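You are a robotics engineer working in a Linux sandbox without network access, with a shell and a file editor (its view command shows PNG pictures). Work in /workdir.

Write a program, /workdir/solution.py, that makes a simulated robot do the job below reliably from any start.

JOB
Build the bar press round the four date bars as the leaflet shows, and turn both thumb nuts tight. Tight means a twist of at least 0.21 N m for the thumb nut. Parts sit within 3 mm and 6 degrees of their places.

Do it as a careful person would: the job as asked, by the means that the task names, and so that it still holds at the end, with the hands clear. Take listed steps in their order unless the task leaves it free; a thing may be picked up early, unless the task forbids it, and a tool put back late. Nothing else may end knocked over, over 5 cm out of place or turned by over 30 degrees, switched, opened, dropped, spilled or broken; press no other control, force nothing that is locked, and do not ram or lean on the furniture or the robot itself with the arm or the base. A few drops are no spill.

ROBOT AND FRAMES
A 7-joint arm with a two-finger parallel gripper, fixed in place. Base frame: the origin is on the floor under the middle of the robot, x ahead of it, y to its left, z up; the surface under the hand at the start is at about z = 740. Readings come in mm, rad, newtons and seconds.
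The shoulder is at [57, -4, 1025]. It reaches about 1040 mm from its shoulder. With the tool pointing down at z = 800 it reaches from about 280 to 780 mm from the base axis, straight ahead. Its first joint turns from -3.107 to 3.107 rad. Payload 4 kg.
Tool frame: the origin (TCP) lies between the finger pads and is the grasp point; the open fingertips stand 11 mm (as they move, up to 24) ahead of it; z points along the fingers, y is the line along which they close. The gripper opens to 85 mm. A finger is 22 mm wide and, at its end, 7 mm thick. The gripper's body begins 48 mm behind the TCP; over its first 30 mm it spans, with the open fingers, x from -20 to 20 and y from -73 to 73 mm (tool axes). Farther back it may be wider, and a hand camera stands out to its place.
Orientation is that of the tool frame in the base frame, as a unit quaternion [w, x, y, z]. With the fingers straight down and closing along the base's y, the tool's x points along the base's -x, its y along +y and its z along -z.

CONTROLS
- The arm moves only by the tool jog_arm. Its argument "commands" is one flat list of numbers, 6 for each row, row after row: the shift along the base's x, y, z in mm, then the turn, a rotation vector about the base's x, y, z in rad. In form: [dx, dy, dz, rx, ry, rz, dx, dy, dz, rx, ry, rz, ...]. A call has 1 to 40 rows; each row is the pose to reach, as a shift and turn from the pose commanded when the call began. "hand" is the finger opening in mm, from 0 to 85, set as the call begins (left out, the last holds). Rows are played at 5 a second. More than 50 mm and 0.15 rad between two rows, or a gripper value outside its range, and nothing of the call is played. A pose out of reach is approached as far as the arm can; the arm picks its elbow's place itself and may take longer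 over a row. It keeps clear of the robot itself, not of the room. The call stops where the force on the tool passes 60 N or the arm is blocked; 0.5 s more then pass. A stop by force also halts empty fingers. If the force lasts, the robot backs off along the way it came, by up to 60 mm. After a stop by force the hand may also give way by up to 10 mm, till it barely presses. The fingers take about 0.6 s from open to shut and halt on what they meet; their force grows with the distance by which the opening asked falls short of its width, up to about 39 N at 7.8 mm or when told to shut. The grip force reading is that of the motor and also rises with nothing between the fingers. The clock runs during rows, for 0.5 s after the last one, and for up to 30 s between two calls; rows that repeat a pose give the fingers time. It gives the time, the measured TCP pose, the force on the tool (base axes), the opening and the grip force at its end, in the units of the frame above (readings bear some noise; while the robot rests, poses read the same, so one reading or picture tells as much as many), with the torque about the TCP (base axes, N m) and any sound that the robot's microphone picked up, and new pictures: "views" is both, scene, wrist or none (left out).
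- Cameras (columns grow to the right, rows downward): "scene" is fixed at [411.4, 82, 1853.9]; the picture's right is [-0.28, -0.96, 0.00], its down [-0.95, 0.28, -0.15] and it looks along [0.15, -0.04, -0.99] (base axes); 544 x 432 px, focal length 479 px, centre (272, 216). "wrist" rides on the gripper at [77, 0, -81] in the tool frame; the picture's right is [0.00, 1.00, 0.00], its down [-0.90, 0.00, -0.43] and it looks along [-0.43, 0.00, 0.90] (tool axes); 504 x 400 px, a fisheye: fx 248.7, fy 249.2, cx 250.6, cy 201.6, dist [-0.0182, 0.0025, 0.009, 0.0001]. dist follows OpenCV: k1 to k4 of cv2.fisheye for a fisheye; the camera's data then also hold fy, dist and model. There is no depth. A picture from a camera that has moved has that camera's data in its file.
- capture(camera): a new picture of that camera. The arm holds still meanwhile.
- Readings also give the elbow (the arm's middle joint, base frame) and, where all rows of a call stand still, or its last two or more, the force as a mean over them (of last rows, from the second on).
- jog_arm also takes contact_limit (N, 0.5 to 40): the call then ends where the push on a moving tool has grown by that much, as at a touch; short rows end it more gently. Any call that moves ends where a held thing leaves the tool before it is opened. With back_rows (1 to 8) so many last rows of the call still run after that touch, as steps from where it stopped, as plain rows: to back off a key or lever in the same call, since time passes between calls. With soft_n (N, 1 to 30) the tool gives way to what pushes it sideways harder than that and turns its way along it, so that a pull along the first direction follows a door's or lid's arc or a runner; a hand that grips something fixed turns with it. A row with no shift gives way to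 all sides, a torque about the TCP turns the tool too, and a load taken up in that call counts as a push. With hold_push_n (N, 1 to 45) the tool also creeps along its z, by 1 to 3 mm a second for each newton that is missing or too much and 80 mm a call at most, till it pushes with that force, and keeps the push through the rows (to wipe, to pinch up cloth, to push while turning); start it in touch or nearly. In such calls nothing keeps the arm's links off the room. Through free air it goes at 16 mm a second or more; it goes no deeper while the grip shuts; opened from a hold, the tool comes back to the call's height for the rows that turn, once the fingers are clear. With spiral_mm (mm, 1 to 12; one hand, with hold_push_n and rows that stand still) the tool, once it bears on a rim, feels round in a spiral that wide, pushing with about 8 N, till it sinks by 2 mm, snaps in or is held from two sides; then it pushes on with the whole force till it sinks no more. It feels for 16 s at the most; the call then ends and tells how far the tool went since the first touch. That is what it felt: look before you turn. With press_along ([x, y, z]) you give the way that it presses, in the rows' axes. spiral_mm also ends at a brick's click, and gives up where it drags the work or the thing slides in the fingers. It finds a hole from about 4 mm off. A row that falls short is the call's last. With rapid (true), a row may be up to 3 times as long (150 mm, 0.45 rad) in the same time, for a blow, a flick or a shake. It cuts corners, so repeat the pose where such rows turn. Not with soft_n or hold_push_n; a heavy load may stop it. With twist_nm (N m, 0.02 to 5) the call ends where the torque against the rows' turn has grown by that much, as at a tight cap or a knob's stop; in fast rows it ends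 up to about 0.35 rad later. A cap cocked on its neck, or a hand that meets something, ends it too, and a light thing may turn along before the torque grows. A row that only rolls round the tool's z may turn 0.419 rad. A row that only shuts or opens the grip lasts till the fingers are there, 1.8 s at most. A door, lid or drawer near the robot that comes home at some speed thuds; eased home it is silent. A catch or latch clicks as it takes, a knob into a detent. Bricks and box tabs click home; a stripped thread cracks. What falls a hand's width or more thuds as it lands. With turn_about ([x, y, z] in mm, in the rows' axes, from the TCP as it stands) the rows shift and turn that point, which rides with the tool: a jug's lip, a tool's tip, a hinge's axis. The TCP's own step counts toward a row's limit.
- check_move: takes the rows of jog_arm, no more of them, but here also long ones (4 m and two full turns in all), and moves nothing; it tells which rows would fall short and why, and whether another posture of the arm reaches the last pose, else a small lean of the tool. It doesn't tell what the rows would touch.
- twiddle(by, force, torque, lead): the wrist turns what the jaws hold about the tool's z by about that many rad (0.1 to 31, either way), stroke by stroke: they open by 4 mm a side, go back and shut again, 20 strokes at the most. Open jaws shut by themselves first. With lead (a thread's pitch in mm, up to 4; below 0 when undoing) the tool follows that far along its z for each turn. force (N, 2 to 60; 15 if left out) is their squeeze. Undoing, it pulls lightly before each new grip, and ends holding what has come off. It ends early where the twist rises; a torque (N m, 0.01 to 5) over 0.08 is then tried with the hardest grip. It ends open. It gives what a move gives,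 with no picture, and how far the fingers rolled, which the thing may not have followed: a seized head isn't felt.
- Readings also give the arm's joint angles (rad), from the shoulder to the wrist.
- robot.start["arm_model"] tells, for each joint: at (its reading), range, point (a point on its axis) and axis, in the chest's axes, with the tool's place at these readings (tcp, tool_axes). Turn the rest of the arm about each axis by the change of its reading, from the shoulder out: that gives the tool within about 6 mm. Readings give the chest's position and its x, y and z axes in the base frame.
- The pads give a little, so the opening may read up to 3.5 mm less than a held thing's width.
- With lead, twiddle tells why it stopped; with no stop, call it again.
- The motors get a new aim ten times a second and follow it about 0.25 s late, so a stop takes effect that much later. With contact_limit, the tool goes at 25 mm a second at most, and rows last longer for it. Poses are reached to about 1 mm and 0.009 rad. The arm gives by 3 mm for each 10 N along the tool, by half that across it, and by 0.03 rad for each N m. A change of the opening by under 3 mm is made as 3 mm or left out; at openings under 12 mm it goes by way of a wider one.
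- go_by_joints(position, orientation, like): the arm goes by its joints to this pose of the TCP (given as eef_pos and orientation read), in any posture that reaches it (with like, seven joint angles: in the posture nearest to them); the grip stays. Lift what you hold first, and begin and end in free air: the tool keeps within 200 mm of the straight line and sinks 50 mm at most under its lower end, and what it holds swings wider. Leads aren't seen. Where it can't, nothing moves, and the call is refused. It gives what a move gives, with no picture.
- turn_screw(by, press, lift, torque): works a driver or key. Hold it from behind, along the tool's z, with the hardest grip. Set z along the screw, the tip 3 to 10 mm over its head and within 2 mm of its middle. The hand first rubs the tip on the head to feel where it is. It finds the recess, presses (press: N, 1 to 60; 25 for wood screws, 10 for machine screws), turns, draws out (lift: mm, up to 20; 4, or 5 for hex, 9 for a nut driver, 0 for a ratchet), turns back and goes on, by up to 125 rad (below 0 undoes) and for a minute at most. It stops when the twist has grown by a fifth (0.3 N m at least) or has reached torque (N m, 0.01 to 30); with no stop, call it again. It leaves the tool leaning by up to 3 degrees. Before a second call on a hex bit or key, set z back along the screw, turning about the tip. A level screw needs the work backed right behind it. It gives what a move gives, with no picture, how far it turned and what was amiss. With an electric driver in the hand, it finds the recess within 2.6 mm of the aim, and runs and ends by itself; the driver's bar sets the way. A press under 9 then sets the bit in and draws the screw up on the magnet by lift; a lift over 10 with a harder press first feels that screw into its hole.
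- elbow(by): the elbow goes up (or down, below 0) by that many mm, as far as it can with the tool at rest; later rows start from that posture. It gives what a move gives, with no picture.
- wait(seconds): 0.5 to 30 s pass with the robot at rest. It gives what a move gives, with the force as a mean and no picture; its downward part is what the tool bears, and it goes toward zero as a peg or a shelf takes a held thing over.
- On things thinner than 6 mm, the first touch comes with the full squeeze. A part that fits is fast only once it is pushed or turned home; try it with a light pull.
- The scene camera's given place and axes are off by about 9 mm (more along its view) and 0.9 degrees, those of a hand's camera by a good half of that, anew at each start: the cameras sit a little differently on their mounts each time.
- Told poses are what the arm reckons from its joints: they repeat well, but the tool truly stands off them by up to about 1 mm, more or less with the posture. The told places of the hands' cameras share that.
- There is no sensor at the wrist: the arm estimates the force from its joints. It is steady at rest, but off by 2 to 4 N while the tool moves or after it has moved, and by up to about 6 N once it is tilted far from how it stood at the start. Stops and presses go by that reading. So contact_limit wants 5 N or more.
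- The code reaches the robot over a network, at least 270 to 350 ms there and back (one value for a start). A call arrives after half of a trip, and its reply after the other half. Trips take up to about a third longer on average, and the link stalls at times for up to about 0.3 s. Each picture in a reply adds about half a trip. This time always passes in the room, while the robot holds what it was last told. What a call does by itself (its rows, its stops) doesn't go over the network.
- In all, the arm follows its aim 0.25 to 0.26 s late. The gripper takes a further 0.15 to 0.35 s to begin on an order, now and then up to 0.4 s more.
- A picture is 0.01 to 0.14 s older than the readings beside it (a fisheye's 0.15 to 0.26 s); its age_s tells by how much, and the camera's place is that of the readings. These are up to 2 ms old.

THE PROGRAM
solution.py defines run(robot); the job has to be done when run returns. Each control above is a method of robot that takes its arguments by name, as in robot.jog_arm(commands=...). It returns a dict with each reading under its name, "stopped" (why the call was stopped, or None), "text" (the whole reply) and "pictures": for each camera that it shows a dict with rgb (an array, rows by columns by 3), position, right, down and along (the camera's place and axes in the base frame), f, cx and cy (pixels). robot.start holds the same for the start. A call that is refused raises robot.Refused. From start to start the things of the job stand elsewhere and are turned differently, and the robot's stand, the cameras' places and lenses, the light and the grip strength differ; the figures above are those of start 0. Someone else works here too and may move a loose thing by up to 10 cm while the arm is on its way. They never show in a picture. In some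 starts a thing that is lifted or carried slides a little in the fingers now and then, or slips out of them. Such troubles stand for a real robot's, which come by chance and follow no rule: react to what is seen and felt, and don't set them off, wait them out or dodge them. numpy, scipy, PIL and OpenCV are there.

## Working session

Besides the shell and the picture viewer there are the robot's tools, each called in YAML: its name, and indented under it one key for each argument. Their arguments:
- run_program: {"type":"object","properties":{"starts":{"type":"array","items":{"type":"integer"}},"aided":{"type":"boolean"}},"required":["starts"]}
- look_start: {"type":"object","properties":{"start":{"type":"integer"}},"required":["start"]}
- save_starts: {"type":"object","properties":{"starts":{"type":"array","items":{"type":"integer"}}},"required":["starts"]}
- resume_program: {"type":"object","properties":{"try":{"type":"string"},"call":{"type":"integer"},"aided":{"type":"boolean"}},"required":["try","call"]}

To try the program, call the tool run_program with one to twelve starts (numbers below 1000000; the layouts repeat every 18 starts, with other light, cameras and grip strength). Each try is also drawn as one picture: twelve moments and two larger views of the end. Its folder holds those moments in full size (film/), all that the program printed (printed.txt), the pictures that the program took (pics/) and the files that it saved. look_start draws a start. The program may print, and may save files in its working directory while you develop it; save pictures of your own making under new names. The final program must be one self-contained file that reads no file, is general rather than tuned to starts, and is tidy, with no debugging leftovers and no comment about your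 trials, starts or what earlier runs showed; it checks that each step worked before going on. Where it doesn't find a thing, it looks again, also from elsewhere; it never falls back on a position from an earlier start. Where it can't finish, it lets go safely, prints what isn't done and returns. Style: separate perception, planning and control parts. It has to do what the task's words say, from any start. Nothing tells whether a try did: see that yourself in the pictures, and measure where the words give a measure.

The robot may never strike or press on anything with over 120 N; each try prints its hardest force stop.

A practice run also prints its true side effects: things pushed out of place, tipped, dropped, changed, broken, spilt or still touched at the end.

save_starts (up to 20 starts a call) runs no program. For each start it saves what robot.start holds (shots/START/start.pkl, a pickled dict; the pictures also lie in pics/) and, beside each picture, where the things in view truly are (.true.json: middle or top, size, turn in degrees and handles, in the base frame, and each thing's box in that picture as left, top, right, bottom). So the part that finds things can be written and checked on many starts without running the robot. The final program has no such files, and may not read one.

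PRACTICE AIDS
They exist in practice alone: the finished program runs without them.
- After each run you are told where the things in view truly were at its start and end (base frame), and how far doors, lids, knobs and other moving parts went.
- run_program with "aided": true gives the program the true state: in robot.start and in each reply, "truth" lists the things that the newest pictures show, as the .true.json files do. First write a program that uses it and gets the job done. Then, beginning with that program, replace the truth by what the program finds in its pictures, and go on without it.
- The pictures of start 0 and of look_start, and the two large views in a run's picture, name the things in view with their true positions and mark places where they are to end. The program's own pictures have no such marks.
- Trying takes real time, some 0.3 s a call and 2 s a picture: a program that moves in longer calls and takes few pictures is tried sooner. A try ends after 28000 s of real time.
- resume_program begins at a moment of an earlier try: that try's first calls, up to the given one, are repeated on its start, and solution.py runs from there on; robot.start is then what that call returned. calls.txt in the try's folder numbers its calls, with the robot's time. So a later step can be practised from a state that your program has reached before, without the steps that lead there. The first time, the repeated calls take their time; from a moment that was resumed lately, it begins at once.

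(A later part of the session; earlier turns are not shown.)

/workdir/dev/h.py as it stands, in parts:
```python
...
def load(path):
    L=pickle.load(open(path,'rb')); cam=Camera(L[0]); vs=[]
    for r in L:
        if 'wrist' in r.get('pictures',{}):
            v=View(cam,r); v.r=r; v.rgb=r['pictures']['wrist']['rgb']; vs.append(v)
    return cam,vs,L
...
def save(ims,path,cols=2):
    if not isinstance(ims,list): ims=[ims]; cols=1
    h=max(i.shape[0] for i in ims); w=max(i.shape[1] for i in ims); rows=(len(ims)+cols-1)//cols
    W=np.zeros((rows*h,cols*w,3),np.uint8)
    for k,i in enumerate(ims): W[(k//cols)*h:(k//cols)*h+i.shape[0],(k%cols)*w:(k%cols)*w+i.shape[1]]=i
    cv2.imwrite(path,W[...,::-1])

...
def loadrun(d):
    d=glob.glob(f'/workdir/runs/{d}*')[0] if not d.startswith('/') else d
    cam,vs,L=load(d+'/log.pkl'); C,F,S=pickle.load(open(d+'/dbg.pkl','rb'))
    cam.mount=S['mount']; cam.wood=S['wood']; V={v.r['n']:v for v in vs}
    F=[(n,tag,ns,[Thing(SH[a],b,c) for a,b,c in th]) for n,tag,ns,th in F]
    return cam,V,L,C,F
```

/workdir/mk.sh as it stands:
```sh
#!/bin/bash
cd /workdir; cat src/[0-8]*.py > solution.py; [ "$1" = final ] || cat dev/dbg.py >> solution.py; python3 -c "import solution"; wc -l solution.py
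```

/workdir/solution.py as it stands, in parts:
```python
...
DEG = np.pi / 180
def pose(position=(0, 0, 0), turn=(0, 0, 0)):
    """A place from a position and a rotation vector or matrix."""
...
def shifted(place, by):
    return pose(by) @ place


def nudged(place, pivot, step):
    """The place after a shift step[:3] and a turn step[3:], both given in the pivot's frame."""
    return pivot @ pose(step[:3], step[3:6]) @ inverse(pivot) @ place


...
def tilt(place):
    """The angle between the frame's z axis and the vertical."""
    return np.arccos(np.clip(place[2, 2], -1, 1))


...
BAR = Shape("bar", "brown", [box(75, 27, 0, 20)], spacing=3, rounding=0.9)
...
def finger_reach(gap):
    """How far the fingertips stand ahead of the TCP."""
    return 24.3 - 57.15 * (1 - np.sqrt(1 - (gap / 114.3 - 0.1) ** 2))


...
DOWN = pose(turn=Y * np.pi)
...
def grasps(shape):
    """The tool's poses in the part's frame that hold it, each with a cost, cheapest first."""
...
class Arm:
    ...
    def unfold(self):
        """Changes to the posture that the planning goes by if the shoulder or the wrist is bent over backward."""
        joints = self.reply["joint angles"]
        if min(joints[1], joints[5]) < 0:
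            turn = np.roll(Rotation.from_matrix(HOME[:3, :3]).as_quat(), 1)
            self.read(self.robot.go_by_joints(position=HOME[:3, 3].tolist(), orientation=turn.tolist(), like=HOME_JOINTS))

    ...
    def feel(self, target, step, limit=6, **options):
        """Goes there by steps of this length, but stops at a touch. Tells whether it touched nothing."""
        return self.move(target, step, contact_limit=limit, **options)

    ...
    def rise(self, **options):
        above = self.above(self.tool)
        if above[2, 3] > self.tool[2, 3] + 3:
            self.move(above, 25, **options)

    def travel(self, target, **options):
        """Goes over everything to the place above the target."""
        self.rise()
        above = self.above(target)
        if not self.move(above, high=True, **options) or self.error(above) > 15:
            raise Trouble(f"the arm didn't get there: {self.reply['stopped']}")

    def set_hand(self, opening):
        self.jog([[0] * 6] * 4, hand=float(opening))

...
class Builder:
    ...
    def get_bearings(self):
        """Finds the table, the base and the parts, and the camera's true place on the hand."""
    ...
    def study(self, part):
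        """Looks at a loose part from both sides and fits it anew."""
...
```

```bash
cd /workdir/dev; cat > t30.py <<'E'
import pickle,glob,numpy as np,sys,re
for d in sorted(glob.glob('/workdir/runs/'+(sys.argv[1] if len(sys.argv)>1 else '01[2-6]')+'*')):
    try: L=pickle.load(open(d+'/log.pkl','rb')); C=pickle.load(open(d+'/dbg.pkl','rb'))[0]
    except Exception: continue
    for n,r in enumerate(L):
        if r['stopped'] and 'left' in r['stopped']:
            kw=C[n][1]; g=max(k for k in range(n+1) if 'hand' in C[k][1])
            print(d[14:],n,'since grip',n-g,'%.1fs'%(r['time_s']-L[g]['time_s']),'hand',round(C[g][1]['hand'],1),'before',L[n-1]['finger_gap'],L[n-1]['finger_force'],'after',r['finger_gap'],r['finger_force'],'next',L[n+1]['finger_gap'],'dz %.0f'%(r['eef_pos'][2]-L[g]['eef_pos'][2]),'dxy %.0f'%np.linalg.norm(np.subtract(r['eef_pos'],L[g]['eef_pos'])[:2]),r['stopped'][11:17],r.get('sound',''))
E
python3 t30.py
```

```text
014_start4 56 since grip 1 1.9s hand 0.0 before 4.0 35.6 after 0.0 31.2 next 0.0 dz 20 dxy 0 row 5: 
014_start4 323 since grip 0 0.0s hand 24.3 before 45.1 0.1 after 24.0 0.0 next 24.0 dz 0 dxy 0 row 4: 
014_start5 56 since grip 1 1.8s hand 0.0 before 3.9 20.1 after 0.0 18.0 next 0.0 dz 20 dxy 1 row 5: 
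014_start5 73 since grip 2 3.4s hand 0.0 before 3.9 20.4 after 0.0 17.4 next 85.1 dz 102 dxy 1 row 4: 
014_start7 163 since grip 2 3.5s hand 24.3 before 25.5 5.1 after 23.2 0.0 next 85.3 dz 109 dxy 1 row 5: 
015_start3 24 since grip 2 3.2s hand 0.0 before 15.9 41.9 after 0.0 31.5 next 0.0 dz 75 dxy 1 row 3: 
015_start7 43 since grip 3 6.6s hand 0.0 before 15.9 34.6 after 0.0 27.1 next 85.3 dz 108 dxy 316 row 9: 
016_start37 214 since grip 3 7.2s hand 24.3 before 27.3 8.1 after 24.1 0.0 next 85.0 dz 110 dxy 417 row 12 
016_start38 79 since grip 1 1.8s hand 0.0 before 4.0 25.5 after 0.0 24.2 next 0.0 dz 20 dxy 0 row 5: 
016_start43 78 since grip 1 1.9s hand 0.0 before 4.0 30.3 after 0.0 27.4 next 0.0 dz 20 dxy 0 row 5: 
016_start43 242 since grip 3 5.2s hand 0.0 before 18.1 34.0 after 0.0 27.2 next 85.3 dz 109 dxy 81 row 5: 
016_start43 336 since grip 3 5.5s hand 0.0 before 20.8 34.3 after 0.0 23.0 next 85.3 dz 108 dxy 169 row 6: 
016_start43 390 since grip 3 5.6s hand 0.0 before 29.6 33.8 after 0.0 2.6 next 85.3 dz 109 dxy 188 row 6: 
016_start45 137 since grip 2 3.7s hand 0.0 before 4.0 31.4 after 0.0 28.7 next 85.2 dz 108 dxy 1 row 5: 
016_start45 328 since grip 2 3.6s hand 0.0 before 18.0 35.8 after 0.0 28.7 next 85.2 dz 108 dxy 1 row 5: 
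016_start46 50 since grip 4 11.3s hand 0.0 before 16.1 29.0 after 0.0 22.6 next 0.0 dz 44 dxy 322 row 9: 
016_start46 280 since grip 3 10.4s hand 72.3 before 73.2 2.2 after 72.5 0.0 next 85.2 dz 140 dxy 236 row 13 
016_start48 148 since grip 0 0.0s hand 24.3 before 44.8 0.1 after 23.9 0.0 next 23.9 dz 0 dxy 0 row 4: 
```

```bash
cd /workdir/dev; cat > t31.py <<'E'
from h import *
cam,V,L,C,F=loadrun('016_start48')
ims=[]
for n in (146,163):
    v=V[n]; ims.append(cv2.resize(v.rgb[110:290,160:340],None,fx=4,fy=4,interpolation=cv2.INTER_CUBIC))
save(ims,'../tmp/a.png',2)
E
python3 t31.py
```

```text
(no output)
```

View /workdir/tmp/a.png

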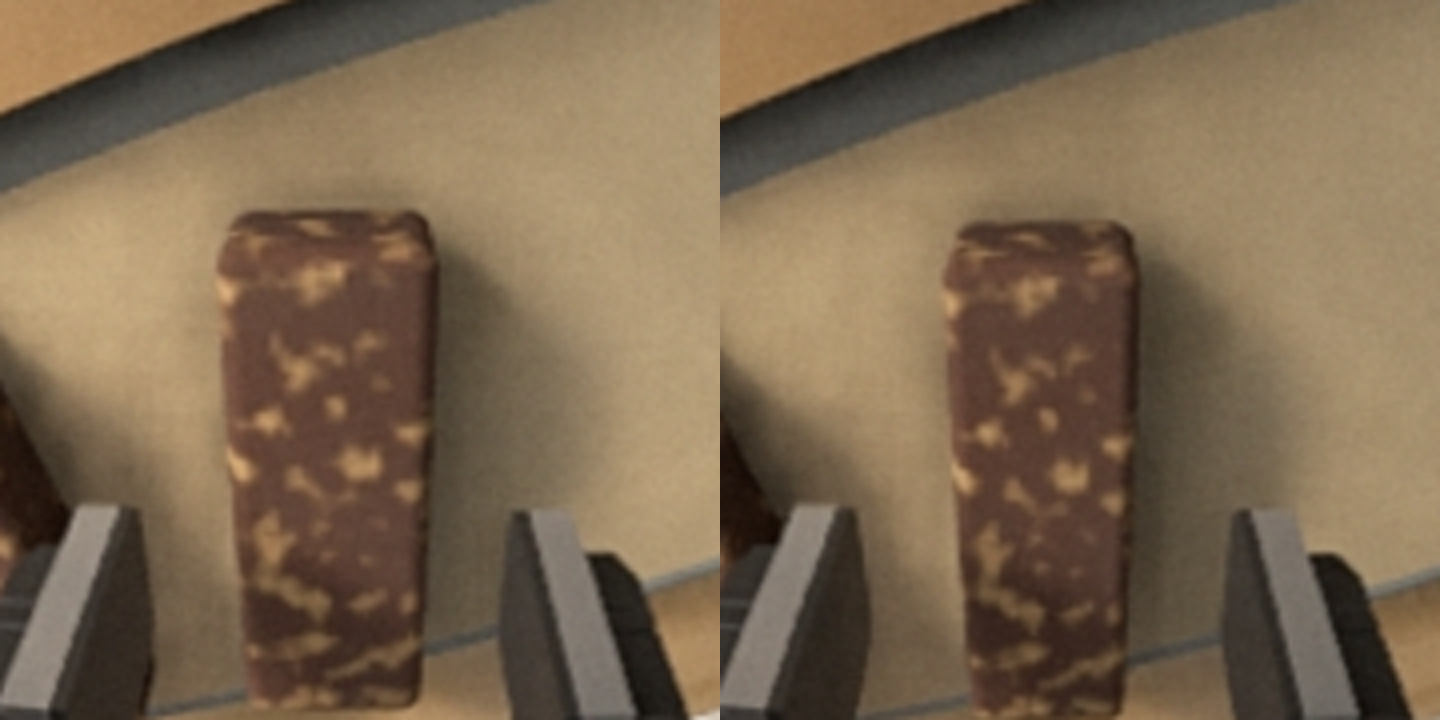

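```bash
cd /workdir/dev; python3 - <<'E'
import pickle,numpy as np
for run in ('018_start4','018_start36','018_start48'):
    L=pickle.load(open(f'/workdir/runs/{run}/log.pkl','rb')); C=pickle.load(open(f'/workdir/runs/{run}/dbg.pkl','rb'))[0]
    a=[(C[k][1].get('hand'),L[k]['time_s']-L[k-1]['time_s'],bool(L[k]['stopped'])) for k in range(1,len(L)) if C[k][1].get('hand') and not any(C[k][1]['commands'])]
    print(run,'close',' '.join('%.1f'%t+'!'*s for h,t,s in a if h<27)[:400]); print('   open',' '.join('%.1f'%t for h,t,s in a if h>27)[:400])
E
cat > exp.py <<'E'

def _build(self):
    self.arm.unfold(); self.get_bearings(); arm=self.arm; import os
    bars=sorted([t for t in self.scene.loose if t.shape is BAR],key=lambda t:tilt(t.place)>.05)
    def grip(h):
        arm.set_hand(h); return f"{arm.gap:.1f},{arm.reply['finger_force']:.1f}"+('!' if arm.reply['stopped'] else '')
    for k,bar in enumerate(bars):
        self.study(bar)
        if tilt(bar.place)>.05: continue
        tool=bar.place@grasps(BAR)[0][1]; mode=('two','end','roll','low')[k]
        if mode=='end': tool=bar.place@pose(Z*5,Z*np.pi/2)@DOWN@pose(-Z*finger_reach(75))
        if mode=='low': tool=shifted(tool,-6*Z)
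        tool=min((tool,tool@pose(turn=Z*np.pi)),key=posture_cost)
        if mode=='roll': tool=nudged(tool,tool@pose(Z*18),np.array([0,0,0,0,20*DEG,0]))@pose(-3*Z)
        op=85 if mode=='end' else 40
        arm.travel(tool,hand=op); arm.feel(tool,5,6); out=[]
        for j in range(24):
            if mode=='two': grip(33); grip(28); out.append(grip(24.7))
            elif mode=='end': grip(85); out.append(grip(70.5))
            else: grip(36); out.append(grip(24.3))
            if arm.reply['stopped']: break
        print(mode,len(out),' '.join(out[:3]+out[-3:])); grip(op); arm.rise()
Builder.build=_build
E
cd ..; ./mk.sh; cat dev/exp.py >> solution.py
```

```text
018_start4 close 2.0 1.9 2.0 2.3! 2.1 2.3! 1.7 2.0 2.5 2.1 2.0 2.2 2.0 2.1 2.0 2.0 2.0 2.5! 2.1 2.1 2.4 2.2 2.1 2.1 2.0 1.8 2.1 2.0 1.8 2.9! 2.1 2.2! 2.1 2.1 2.0 2.0 2.1 2.0 2.0 2.0 2.1 2.0 2.0 2.1 2.2
   open 1.7 2.0 2.1 2.2 2.0 2.0 2.1 2.0 2.1 2.0 2.0 1.6 1.8 2.1 2.1 2.2 2.0 2.1 2.1 2.0 2.0 2.0 1.8 2.1 2.0 2.0 2.0 2.1 2.1 2.0 2.0 1.9 2.0 2.0 1.6 2.0 2.0 2.2 2.0 2.1 2.0 2.0 2.1 2.1 2.0 2.0 2.1 2.0 2.0 2.1
018_start36 close 2.0 2.0 2.0 1.8 2.7 2.2 2.2 2.3 2.3 2.3 2.4 1.8 2.1 1.8 1.6 1.7 2.4 2.2 2.2 2.2 2.3 2.2 2.3 2.3 2.7 2.2 2.6 2.3 2.2 2.4 2.2 2.1 2.2 2.2 2.1 2.2 2.4 2.3 2.3 2.2 2.0 2.3 2.3 2.4 2.3 2.5 2.0 2.2 2.3 2.7 2.2 2.0 2.2 2.2 1.9 1.8 2.0 2.0 2.1 2.1 2.2 2.2 2.1 2.1 2.5! 2.1 2.2 2.0 2.3 2.1 2.0 2.0 1.9 2.1 2.2 2.0 2.2 2.1 2.0 1.8 2.0 2.0 2.1 2.0 2.0 2.1
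   open 1.6 1.9 2.0 1.9 2.0 2.1 2.0 2.1 2.0 2.1 2.1 2.0 2.1 2.0 2.1 2.0 2.0 2.0 1.8 2.2 2.0 2.0 2.1 2.1 2.0 1.6 2.1 2.1 2.1 2.0 2.0 2.0 2.0 2.0 2.1 2.0 2.4 2.0 2.1 2.1 2.2 2.0 2.1 2.2 2.0 2.1 2.2 2.2 2.0 2.5 2.1 2.0 2.0 2.0 2.0 1.8 2.1 2.1 2.0 2.0 2.1 2.0 2.1 2.1 2.0 2.0 1.9 2.1 2.0 2.4 2.0 2.1 2.0 2.0 2.1 1.6 2.2 2.2 2.1 2.0 2.0 2.0 2.1 2.0 2.2 2.0 2.1 2.2 2.0 2.1 2.1 2.0 2.1 2.0 2.1 2.1 2.0 2.0
018_start48 close 1.9 2.0 2.1 1.8 2.0 2.0 2.1 2.0 1.9 2.0 2.0 2.0 2.0 2.0 2.1 1.6 2.2 2.1 2.0 2.0 2.0 2.0 2.0 2.0 2.2 2.0 2.2 2.1 2.2 2.3 2.1 2.0 2.0 2.0 2.1 2.0 2.1 2.1 2.0 2.0 2.0 2.0 2.1 2.0 2.0 2.0 2.1 2.0 2.1 2.1 1.8 2.0 2.0 2.1 2.0 2.1 2.1 2.0 2.1 2.0 2.1 2.1 2.2 2.0 2.0 2.0 2.0 2.5 2.0 2.1 2.1 2.0 2.2 2.0 2.0 2.1 2.1 2.0 2.3
   open 1.6 2.1 2.0 2.2 2.2 2.1 2.0 2.1 2.4 2.2 2.2 2.1 2.1 2.0 2.0 1.8 2.0 2.3 2.0 2.1 2.0 2.2 2.1 2.0 2.2 1.6 2.2 2.0 2.0 2.1 2.1 2.0 2.2 2.1 2.0 2.1 2.1 2.0 2.0 2.0 2.0 2.0 2.0 2.1 2.0 2.1 2.0 2.0 2.1 2.1 2.0 2.1 2.0 2.0 2.0 2.0 2.1 2.1 2.0 1.8 2.1 2.0 2.0 2.0 2.0 2.0 2.1 2.0 2.0 2.0 2.0 2.0 2.1 2.1 2.0 1.6 2.1 2.1 2.0 2.0 2.0 2.0 2.0 2.2 2.0 2.1 2.2 2.1 2.1 2.0 2.0
1941 solution.py
```

run_program:
  starts: [4,22,3]
  aided: true

```text
start 4: the program ran to its end; ended at 196 s after 65 calls; force stops 0; side effects: date bar broken; date bar broken; picture: runs/019_start4/film.png
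truly, at the start (base frame, mm): press base middle [530.0, 0.0, 791.0], turned 10.0 degrees; grooved wall middle [641.0, 320.0, 762.0], turned -90.0 degrees; grooved wall middle [688.0, 320.0, 762.0], turned 90.0 degrees; parting plate middle [558.0, 408.0, 764.0], turned -90.0 degrees; parting plate middle [558.0, 364.0, 764.0], turned -90.0 degrees; parting plate middle [558.0, 320.0, 764.0], turned -90.0 degrees; parting plate middle [558.0, 276.0, 764.0], turned -90.0 degrees; parting plate middle [558.0, 232.0, 764.0], turned -90.0 degrees; date bar middle [456.0, 420.0, 758.0], turned -31.0 degrees; pressing block middle [448.0, -183.0, 765.0], turned -90.0 degrees; date bar middle [445.0, 348.0, 758.0], turned -90.0 degrees; pressing block middle [448.0, -241.0, 765.0], turned -90.0 degrees; date bar middle [445.0, 292.0, 758.0], turned -90.0 degrees; pressing block middle [448.0, -299.0, 765.0], turned -90.0 degrees; date bar middle [445.0, 236.0, 758.0], turned -90.0 degrees; pressing block middle [448.0, -357.0, 765.0], turned -90.0 degrees
truly, at the end (base frame, mm): press base middle [530.0, 0.0, 791.0], turned 10.0 degrees; grooved wall middle [641.0, 320.0, 762.0], turned -90.0 degrees; grooved wall middle [688.0, 320.0, 762.0], turned 90.0 degrees; parting plate middle [558.0, 408.0, 764.0], turned -90.0 degrees; parting plate middle [558.0, 364.0, 764.0], turned -90.0 degrees; parting plate middle [558.0, 320.0, 764.0], turned -90.0 degrees; parting plate middle [558.0, 276.0, 764.0], turned -90.0 degrees; parting plate middle [558.0, 232.0, 764.0], turned -90.0 degrees; date bar middle [456.0, 420.0, 758.0], turned -31.0 degrees; pressing block middle [448.0, -183.0, 765.0], turned -90.0 degrees; date bar middle [445.0, 348.0, 758.0], turned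 -90.0 degrees; pressing block middle [448.0, -241.0, 765.0], turned -90.0 degrees; date bar middle [445.0, 292.0, 758.0], turned -90.0 degrees; pressing block middle [448.0, -299.0, 765.0], turned -90.0 degrees; date bar middle [445.0, 236.0, 758.0], turned -90.0 degrees; pressing block middle [448.0, -357.0, 765.0], turned -90.0 degrees
two 3 25.6,5.8 25.6,6.7 27.2,0.1! 25.6,5.8 25.6,6.7 27.2,0.1!
end 3 71.2,6.4 71.5,5.2 70.4,0.2! 71.2,6.4 71.5,5.2 70.4,0.2!
roll 3 25.6,7.1 25.6,5.2 24.0,0.0! 25.6,7.1 25.6,5.2 24.0,0.0!
low 2 25.6,5.5 24.8,0.1! 25.6,5.5 24.8,0.1!
The press is built and both nuts are tight.
calls 66 pics 24 robot s 196.0 real 177 cpu 27

start 22: the program ran to its end; ended at 446 s after 187 calls; force stops 0; side effects: date bar broken; picture: runs/019_start22/film.png
truly, at the start (base frame, mm): press base middle [530.0, 0.0, 791.0], turned 10.0 degrees; grooved wall middle [641.0, 320.0, 762.0], turned -90.0 degrees; grooved wall middle [688.0, 320.0, 762.0], turned 90.0 degrees; parting plate middle [558.0, 408.0, 764.0], turned -90.0 degrees; parting plate middle [558.0, 364.0, 764.0], turned -90.0 degrees; parting plate middle [558.0, 320.0, 764.0], turned -90.0 degrees; parting plate middle [558.0, 276.0, 764.0], turned -90.0 degrees; parting plate middle [558.0, 232.0, 764.0], turned -90.0 degrees; date bar middle [456.0, 420.0, 758.0], turned -31.0 degrees; pressing block middle [448.0, -183.0, 765.0], turned -90.0 degrees; date bar middle [445.0, 348.0, 758.0], turned -90.0 degrees; pressing block middle [448.0, -241.0, 765.0], turned -90.0 degrees; date bar middle [445.0, 292.0, 758.0], turned -90.0 degrees; pressing block middle [448.0, -299.0, 765.0], turned -90.0 degrees; date bar middle [445.0, 236.0, 758.0], turned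 -90.0 degrees; pressing block middle [448.0, -357.0, 765.0], turned -90.0 degrees
truly, at the end (base frame, mm): press base middle [530.0, 0.0, 791.0], turned 10.0 degrees; grooved wall middle [641.0, 320.0, 762.0], turned -90.0 degrees; grooved wall middle [688.0, 320.0, 762.0], turned 90.0 degrees; parting plate middle [558.0, 408.0, 764.0], turned -90.0 degrees; parting plate middle [558.0, 364.0, 764.0], turned -90.0 degrees; parting plate middle [558.0, 320.0, 764.0], turned -90.0 degrees; parting plate middle [558.0, 276.0, 764.0], turned -90.0 degrees; parting plate middle [558.0, 232.0, 764.0], turned -90.0 degrees; date bar middle [456.0, 420.0, 758.0], turned -30.0 degrees; pressing block middle [448.0, -183.0, 765.0], turned -90.0 degrees; date bar middle [446.0, 348.0, 758.0], turned -90.0 degrees; pressing block middle [448.0, -241.0, 765.0], turned -90.0 degrees; date bar middle [445.0, 291.0, 758.0], turned -90.0 degrees; pressing block middle [448.0, -299.0, 765.0], turned -90.0 degrees; date bar middle [446.0, 237.0, 758.0], turned -90.0 degrees; pressing block middle [448.0, -357.0, 765.0], turned -90.0 degrees
two 1 25.0,0.0! 25.0,0.0!
end 24 72.2,5.3 71.8,4.7 72.2,5.0 72.2,5.3 72.2,5.4 72.2,4.9
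roll 24 25.7,4.3 26.1,4.6 26.1,4.2 26.1,4.0 26.1,4.2 26.1,4.0
low 24 26.1,3.8 26.1,4.5 26.1,4.1 26.1,4.0 26.1,5.0 26.1,4.1
The press is built and both nuts are tight.
calls 188 pics 24 robot s 446.1 real 442 cpu 28

start 3: the program ran to its end; ended at 457 s after 189 calls; force stops 0; side effects: date bar broken; picture: runs/019_start3/film.png
truly, at the start (base frame, mm): press base middle [471.0, 87.0, 791.0], turned -54.0 degrees; grooved wall middle [598.0, 350.0, 762.0], turned -94.0 degrees; grooved wall middle [638.0, 370.0, 762.0], turned 90.0 degrees; parting plate middle [508.0, 458.0, 764.0], turned -90.0 degrees; parting plate middle [508.0, 414.0, 764.0], turned -90.0 degrees; parting plate middle [508.0, 370.0, 764.0], turned -90.0 degrees; parting plate middle [508.0, 326.0, 764.0], turned -90.0 degrees; parting plate middle [508.0, 282.0, 764.0], turned -90.0 degrees; date bar middle [406.0, 436.0, 758.0], turned 97.0 degrees; pressing block middle [394.0, -164.0, 765.0], turned -86.0 degrees; date bar middle [437.0, 517.0, 750.0], turned 89.0 degrees; pressing block middle [361.0, -230.0, 765.0], turned 108.0 degrees; date bar middle [395.0, 342.0, 758.0], turned -90.0 degrees; pressing block middle [402.0, -280.0, 765.0], turned -86.0 degrees; date bar middle [395.0, 286.0, 758.0], turned -90.0 degrees; pressing block middle [406.0, -338.0, 765.0], turned -86.0 degrees
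truly, at the end (base frame, mm): press base middle [471.0, 87.0, 791.0], turned -54.0 degrees; grooved wall middle [597.0, 349.0, 762.0], turned -94.0 degrees; grooved wall middle [637.0, 369.0, 762.0], turned 91.0 degrees; parting plate middle [506.0, 455.0, 764.0], turned -89.0 degrees; parting plate middle [507.0, 411.0, 764.0], turned -89.0 degrees; parting plate middle [507.0, 367.0, 764.0], turned -89.0 degrees; parting plate middle [508.0, 324.0, 764.0], turned -89.0 degrees; parting plate middle [508.0, 280.0, 764.0], turned -89.0 degrees; date bar middle [406.0, 436.0, 758.0], turned 98.0 degrees; pressing block middle [394.0, -164.0, 765.0], turned -86.0 degrees; date bar middle [434.0, 517.0, 750.0], turned 89.0 degrees; pressing block middle [361.0, -230.0, 765.0], turned 108.0 degrees; date bar middle [393.0, 338.0, 758.0], turned -89.0 degrees; pressing block middle [402.0, -280.0, 765.0], turned -86.0 degrees; date bar middle [395.0, 282.0, 758.0], turned -89.0 degrees; pressing block middle [406.0, -338.0, 765.0], turned -86.0 degrees
two 1 25.2,0.1! 25.2,0.1!
end 24 72.0,5.8 72.0,5.0 72.0,4.9 72.0,5.5 72.0,5.1 72.0,5.5
roll 24 26.1,4.5 26.1,4.5 26.1,4.5 26.1,4.0 26.1,4.0 26.1,4.0
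low 24 26.1,4.4 26.1,4.3 26.1,4.1 26.1,4.3 26.1,3.6 26.1,4.2
The press is built and both nuts are tight.
calls 190 pics 24 robot s 456.8 real 469 cpu 28
```

```bash
cd /workdir/dev; cat > exp.py <<'E'

def _build(self):
    import os
    for m in range(9):
        try: os.close(os.open(f'/workdir/tmp/lock{m}',os.O_CREAT|os.O_EXCL)); break
        except FileExistsError: pass
    self.arm.unfold(); self.get_bearings(); arm=self.arm
    bars=sorted([t for t in self.scene.loose if t.shape is BAR],key=lambda t:tilt(t.place)>.05)
    def grip(h):
        arm.set_hand(h); return f"{arm.gap:.1f},{arm.reply['finger_force']:.1f}"+('!' if arm.reply['stopped'] else '')
    mode,op,h=(('side',40,25.9),('end',85,71.5),('side',40,25.3))[m%3]
    for k,bar in enumerate(bars):
        self.study(bar)
        tool=bar.place@grasps(BAR)[0][1]
        if mode=='end': tool=bar.place@pose(Z*8,Z*np.pi/2)@DOWN@pose(-Z*finger_reach(75))
        tool=min((tool,tool@pose(turn=Z*np.pi)),key=posture_cost)
        arm.travel(tool,hand=op); arm.feel(tool,5,6); out=[]; after=99
        for j in range(16):
            grip(op); out.append(grip(h)); after-=1
            if arm.reply['stopped']: after=min(after,1)
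            if after==0: break
        print(mode,h,len(out),' '.join(out)); grip(op); arm.rise()
Builder.build=_build
E
cd ..; rm -f tmp/lock*; ./mk.sh; cat dev/exp.py >> solution.py
```

```text
1941 solution.py
```

run_program:
  starts: [4,4,4]
  aided: true

```text
start 4: the program ran to its end; ended at 397 s after 168 calls; force stops 0; side effects: none; picture: runs/020_start4/film.png
truly, at the start (base frame, mm): press base middle [530.0, 0.0, 791.0], turned 10.0 degrees; grooved wall middle [641.0, 320.0, 762.0], turned -90.0 degrees; grooved wall middle [688.0, 320.0, 762.0], turned 90.0 degrees; parting plate middle [558.0, 408.0, 764.0], turned -90.0 degrees; parting plate middle [558.0, 364.0, 764.0], turned -90.0 degrees; parting plate middle [558.0, 320.0, 764.0], turned -90.0 degrees; parting plate middle [558.0, 276.0, 764.0], turned -90.0 degrees; parting plate middle [558.0, 232.0, 764.0], turned -90.0 degrees; date bar middle [456.0, 420.0, 758.0], turned -31.0 degrees; pressing block middle [448.0, -183.0, 765.0], turned -90.0 degrees; date bar middle [445.0, 348.0, 758.0], turned -90.0 degrees; pressing block middle [448.0, -241.0, 765.0], turned -90.0 degrees; date bar middle [445.0, 292.0, 758.0], turned -90.0 degrees; pressing block middle [448.0, -299.0, 765.0], turned -90.0 degrees; date bar middle [445.0, 236.0, 758.0], turned -90.0 degrees; pressing block middle [448.0, -357.0, 765.0], turned -90.0 degrees
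truly, at the end (base frame, mm): press base middle [530.0, 0.0, 791.0], turned 10.0 degrees; grooved wall middle [641.0, 320.0, 762.0], turned -90.0 degrees; grooved wall middle [688.0, 320.0, 762.0], turned 90.0 degrees; parting plate middle [558.0, 408.0, 764.0], turned -90.0 degrees; parting plate middle [558.0, 364.0, 764.0], turned -90.0 degrees; parting plate middle [558.0, 320.0, 764.0], turned -90.0 degrees; parting plate middle [558.0, 276.0, 764.0], turned -90.0 degrees; parting plate middle [558.0, 232.0, 764.0], turned -90.0 degrees; date bar middle [456.0, 421.0, 758.0], turned -32.0 degrees; pressing block middle [448.0, -183.0, 765.0], turned -90.0 degrees; date bar middle [445.0, 348.0, 758.0], turned -90.0 degrees; pressing block middle [448.0, -241.0, 765.0], turned -90.0 degrees; date bar middle [445.0, 292.0, 758.0], turned -90.0 degrees; pressing block middle [448.0, -299.0, 765.0], turned -90.0 degrees; date bar middle [445.0, 236.0, 758.0], turned -90.0 degrees; pressing block middle [448.0, -357.0, 765.0], turned -90.0 degrees
side 25.9 16 26.9,0.8 26.4,2.0 26.4,1.3 26.4,2.2 25.6,5.5 26.9,1.0 26.4,2.2 26.9,1.2 26.4,3.0 26.4,1.4 26.4,2.2 26.4,1.5 26.9,0.1 26.4,1.6 26.9,0.9 26.4,2.3
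side 25.9 16 26.4,1.6 26.9,0.6 26.4,2.2 26.4,0.9 26.4,1.9 26.4,2.1 26.9,0.8 26.4,2.0 26.4,1.1 26.4,1.7 26.4,1.2 26.9,1.0 26.4,2.1 26.4,0.8 26.4,2.5 26.4,1.3
side 25.9 16 26.9,1.3 26.4,2.0 26.4,1.2 26.4,2.0 26.4,1.3 26.9,0.4 26.4,2.1 26.4,1.2 26.4,2.3 26.4,1.1 26.9,1.2 26.4,2.1 26.4,1.1 26.4,2.2 26.4,1.8 26.9,0.9
side 25.9 16 26.4,2.2 26.4,1.0 26.4,2.1 26.4,0.8 26.9,0.9 26.4,2.5 26.4,1.2 26.4,1.5 26.4,1.5 26.9,0.7 26.4,2.2 26.4,0.9 26.4,2.0 26.4,1.4 26.9,1.2 26.4,1.7
The press is built and both nuts are tight.
calls 169 pics 24 robot s 397.2 real 367 cpu 26
```

```bash
cd /workdir; ls; ls src dev; wc -l src/*; cat mk.sh; cat dev/drops.txt
```

```text
dev
mk.sh
mont.py
nn.sh
pics
pr.sh
runs
shots
solution.py
src
start0
tmp
dev:
c1.py
c2.py
c3.py
c4.py
c5.py
c6.py
c7.py
c8.py
cal3.pkl
cal4.pkl
cal5.pkl
cal6.pkl
dbg.py
dims.py
drops.txt
dv.py
e1.py
e2.py
e3.py
e4.py
e5.py
e6.py
ed.py
exp.py
explib.py
h.py
k1.pkl
k1.py
k2.py
k3.py
m1.py
t1.py
t10.py
t11.py
t12.py
t13.py
t14.py
t15.py
t16.py
t2.py
t20.py
t21.py
t22.py
t23.py
t24.py
t25.py
t26.py
t27.py
t28.py
t29.py
t3.py
t30.py
t31.py
t4.py
t5.py
t6.py
t7.py
t8.py
t9.py
v.py

src:
10_geometry.py
20_models.py
30_camera.py
31_fit.py
32_find.py
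40_plan.py
50_arm.py
60_job.py
  131 src/10_geometry.py
  167 src/20_models.py
  103 src/30_camera.py
  169 src/31_fit.py
  372 src/32_find.py
  394 src/40_plan.py
  109 src/50_arm.py
  411 src/60_job.py
 1856 total
#!/bin/bash
cd /workdir; cat src/[0-8]*.py > solution.py; [ "$1" = final ] || cat dev/dbg.py >> solution.py; python3 -c "import solution"; wc -l solution.py
_DROP={}
```

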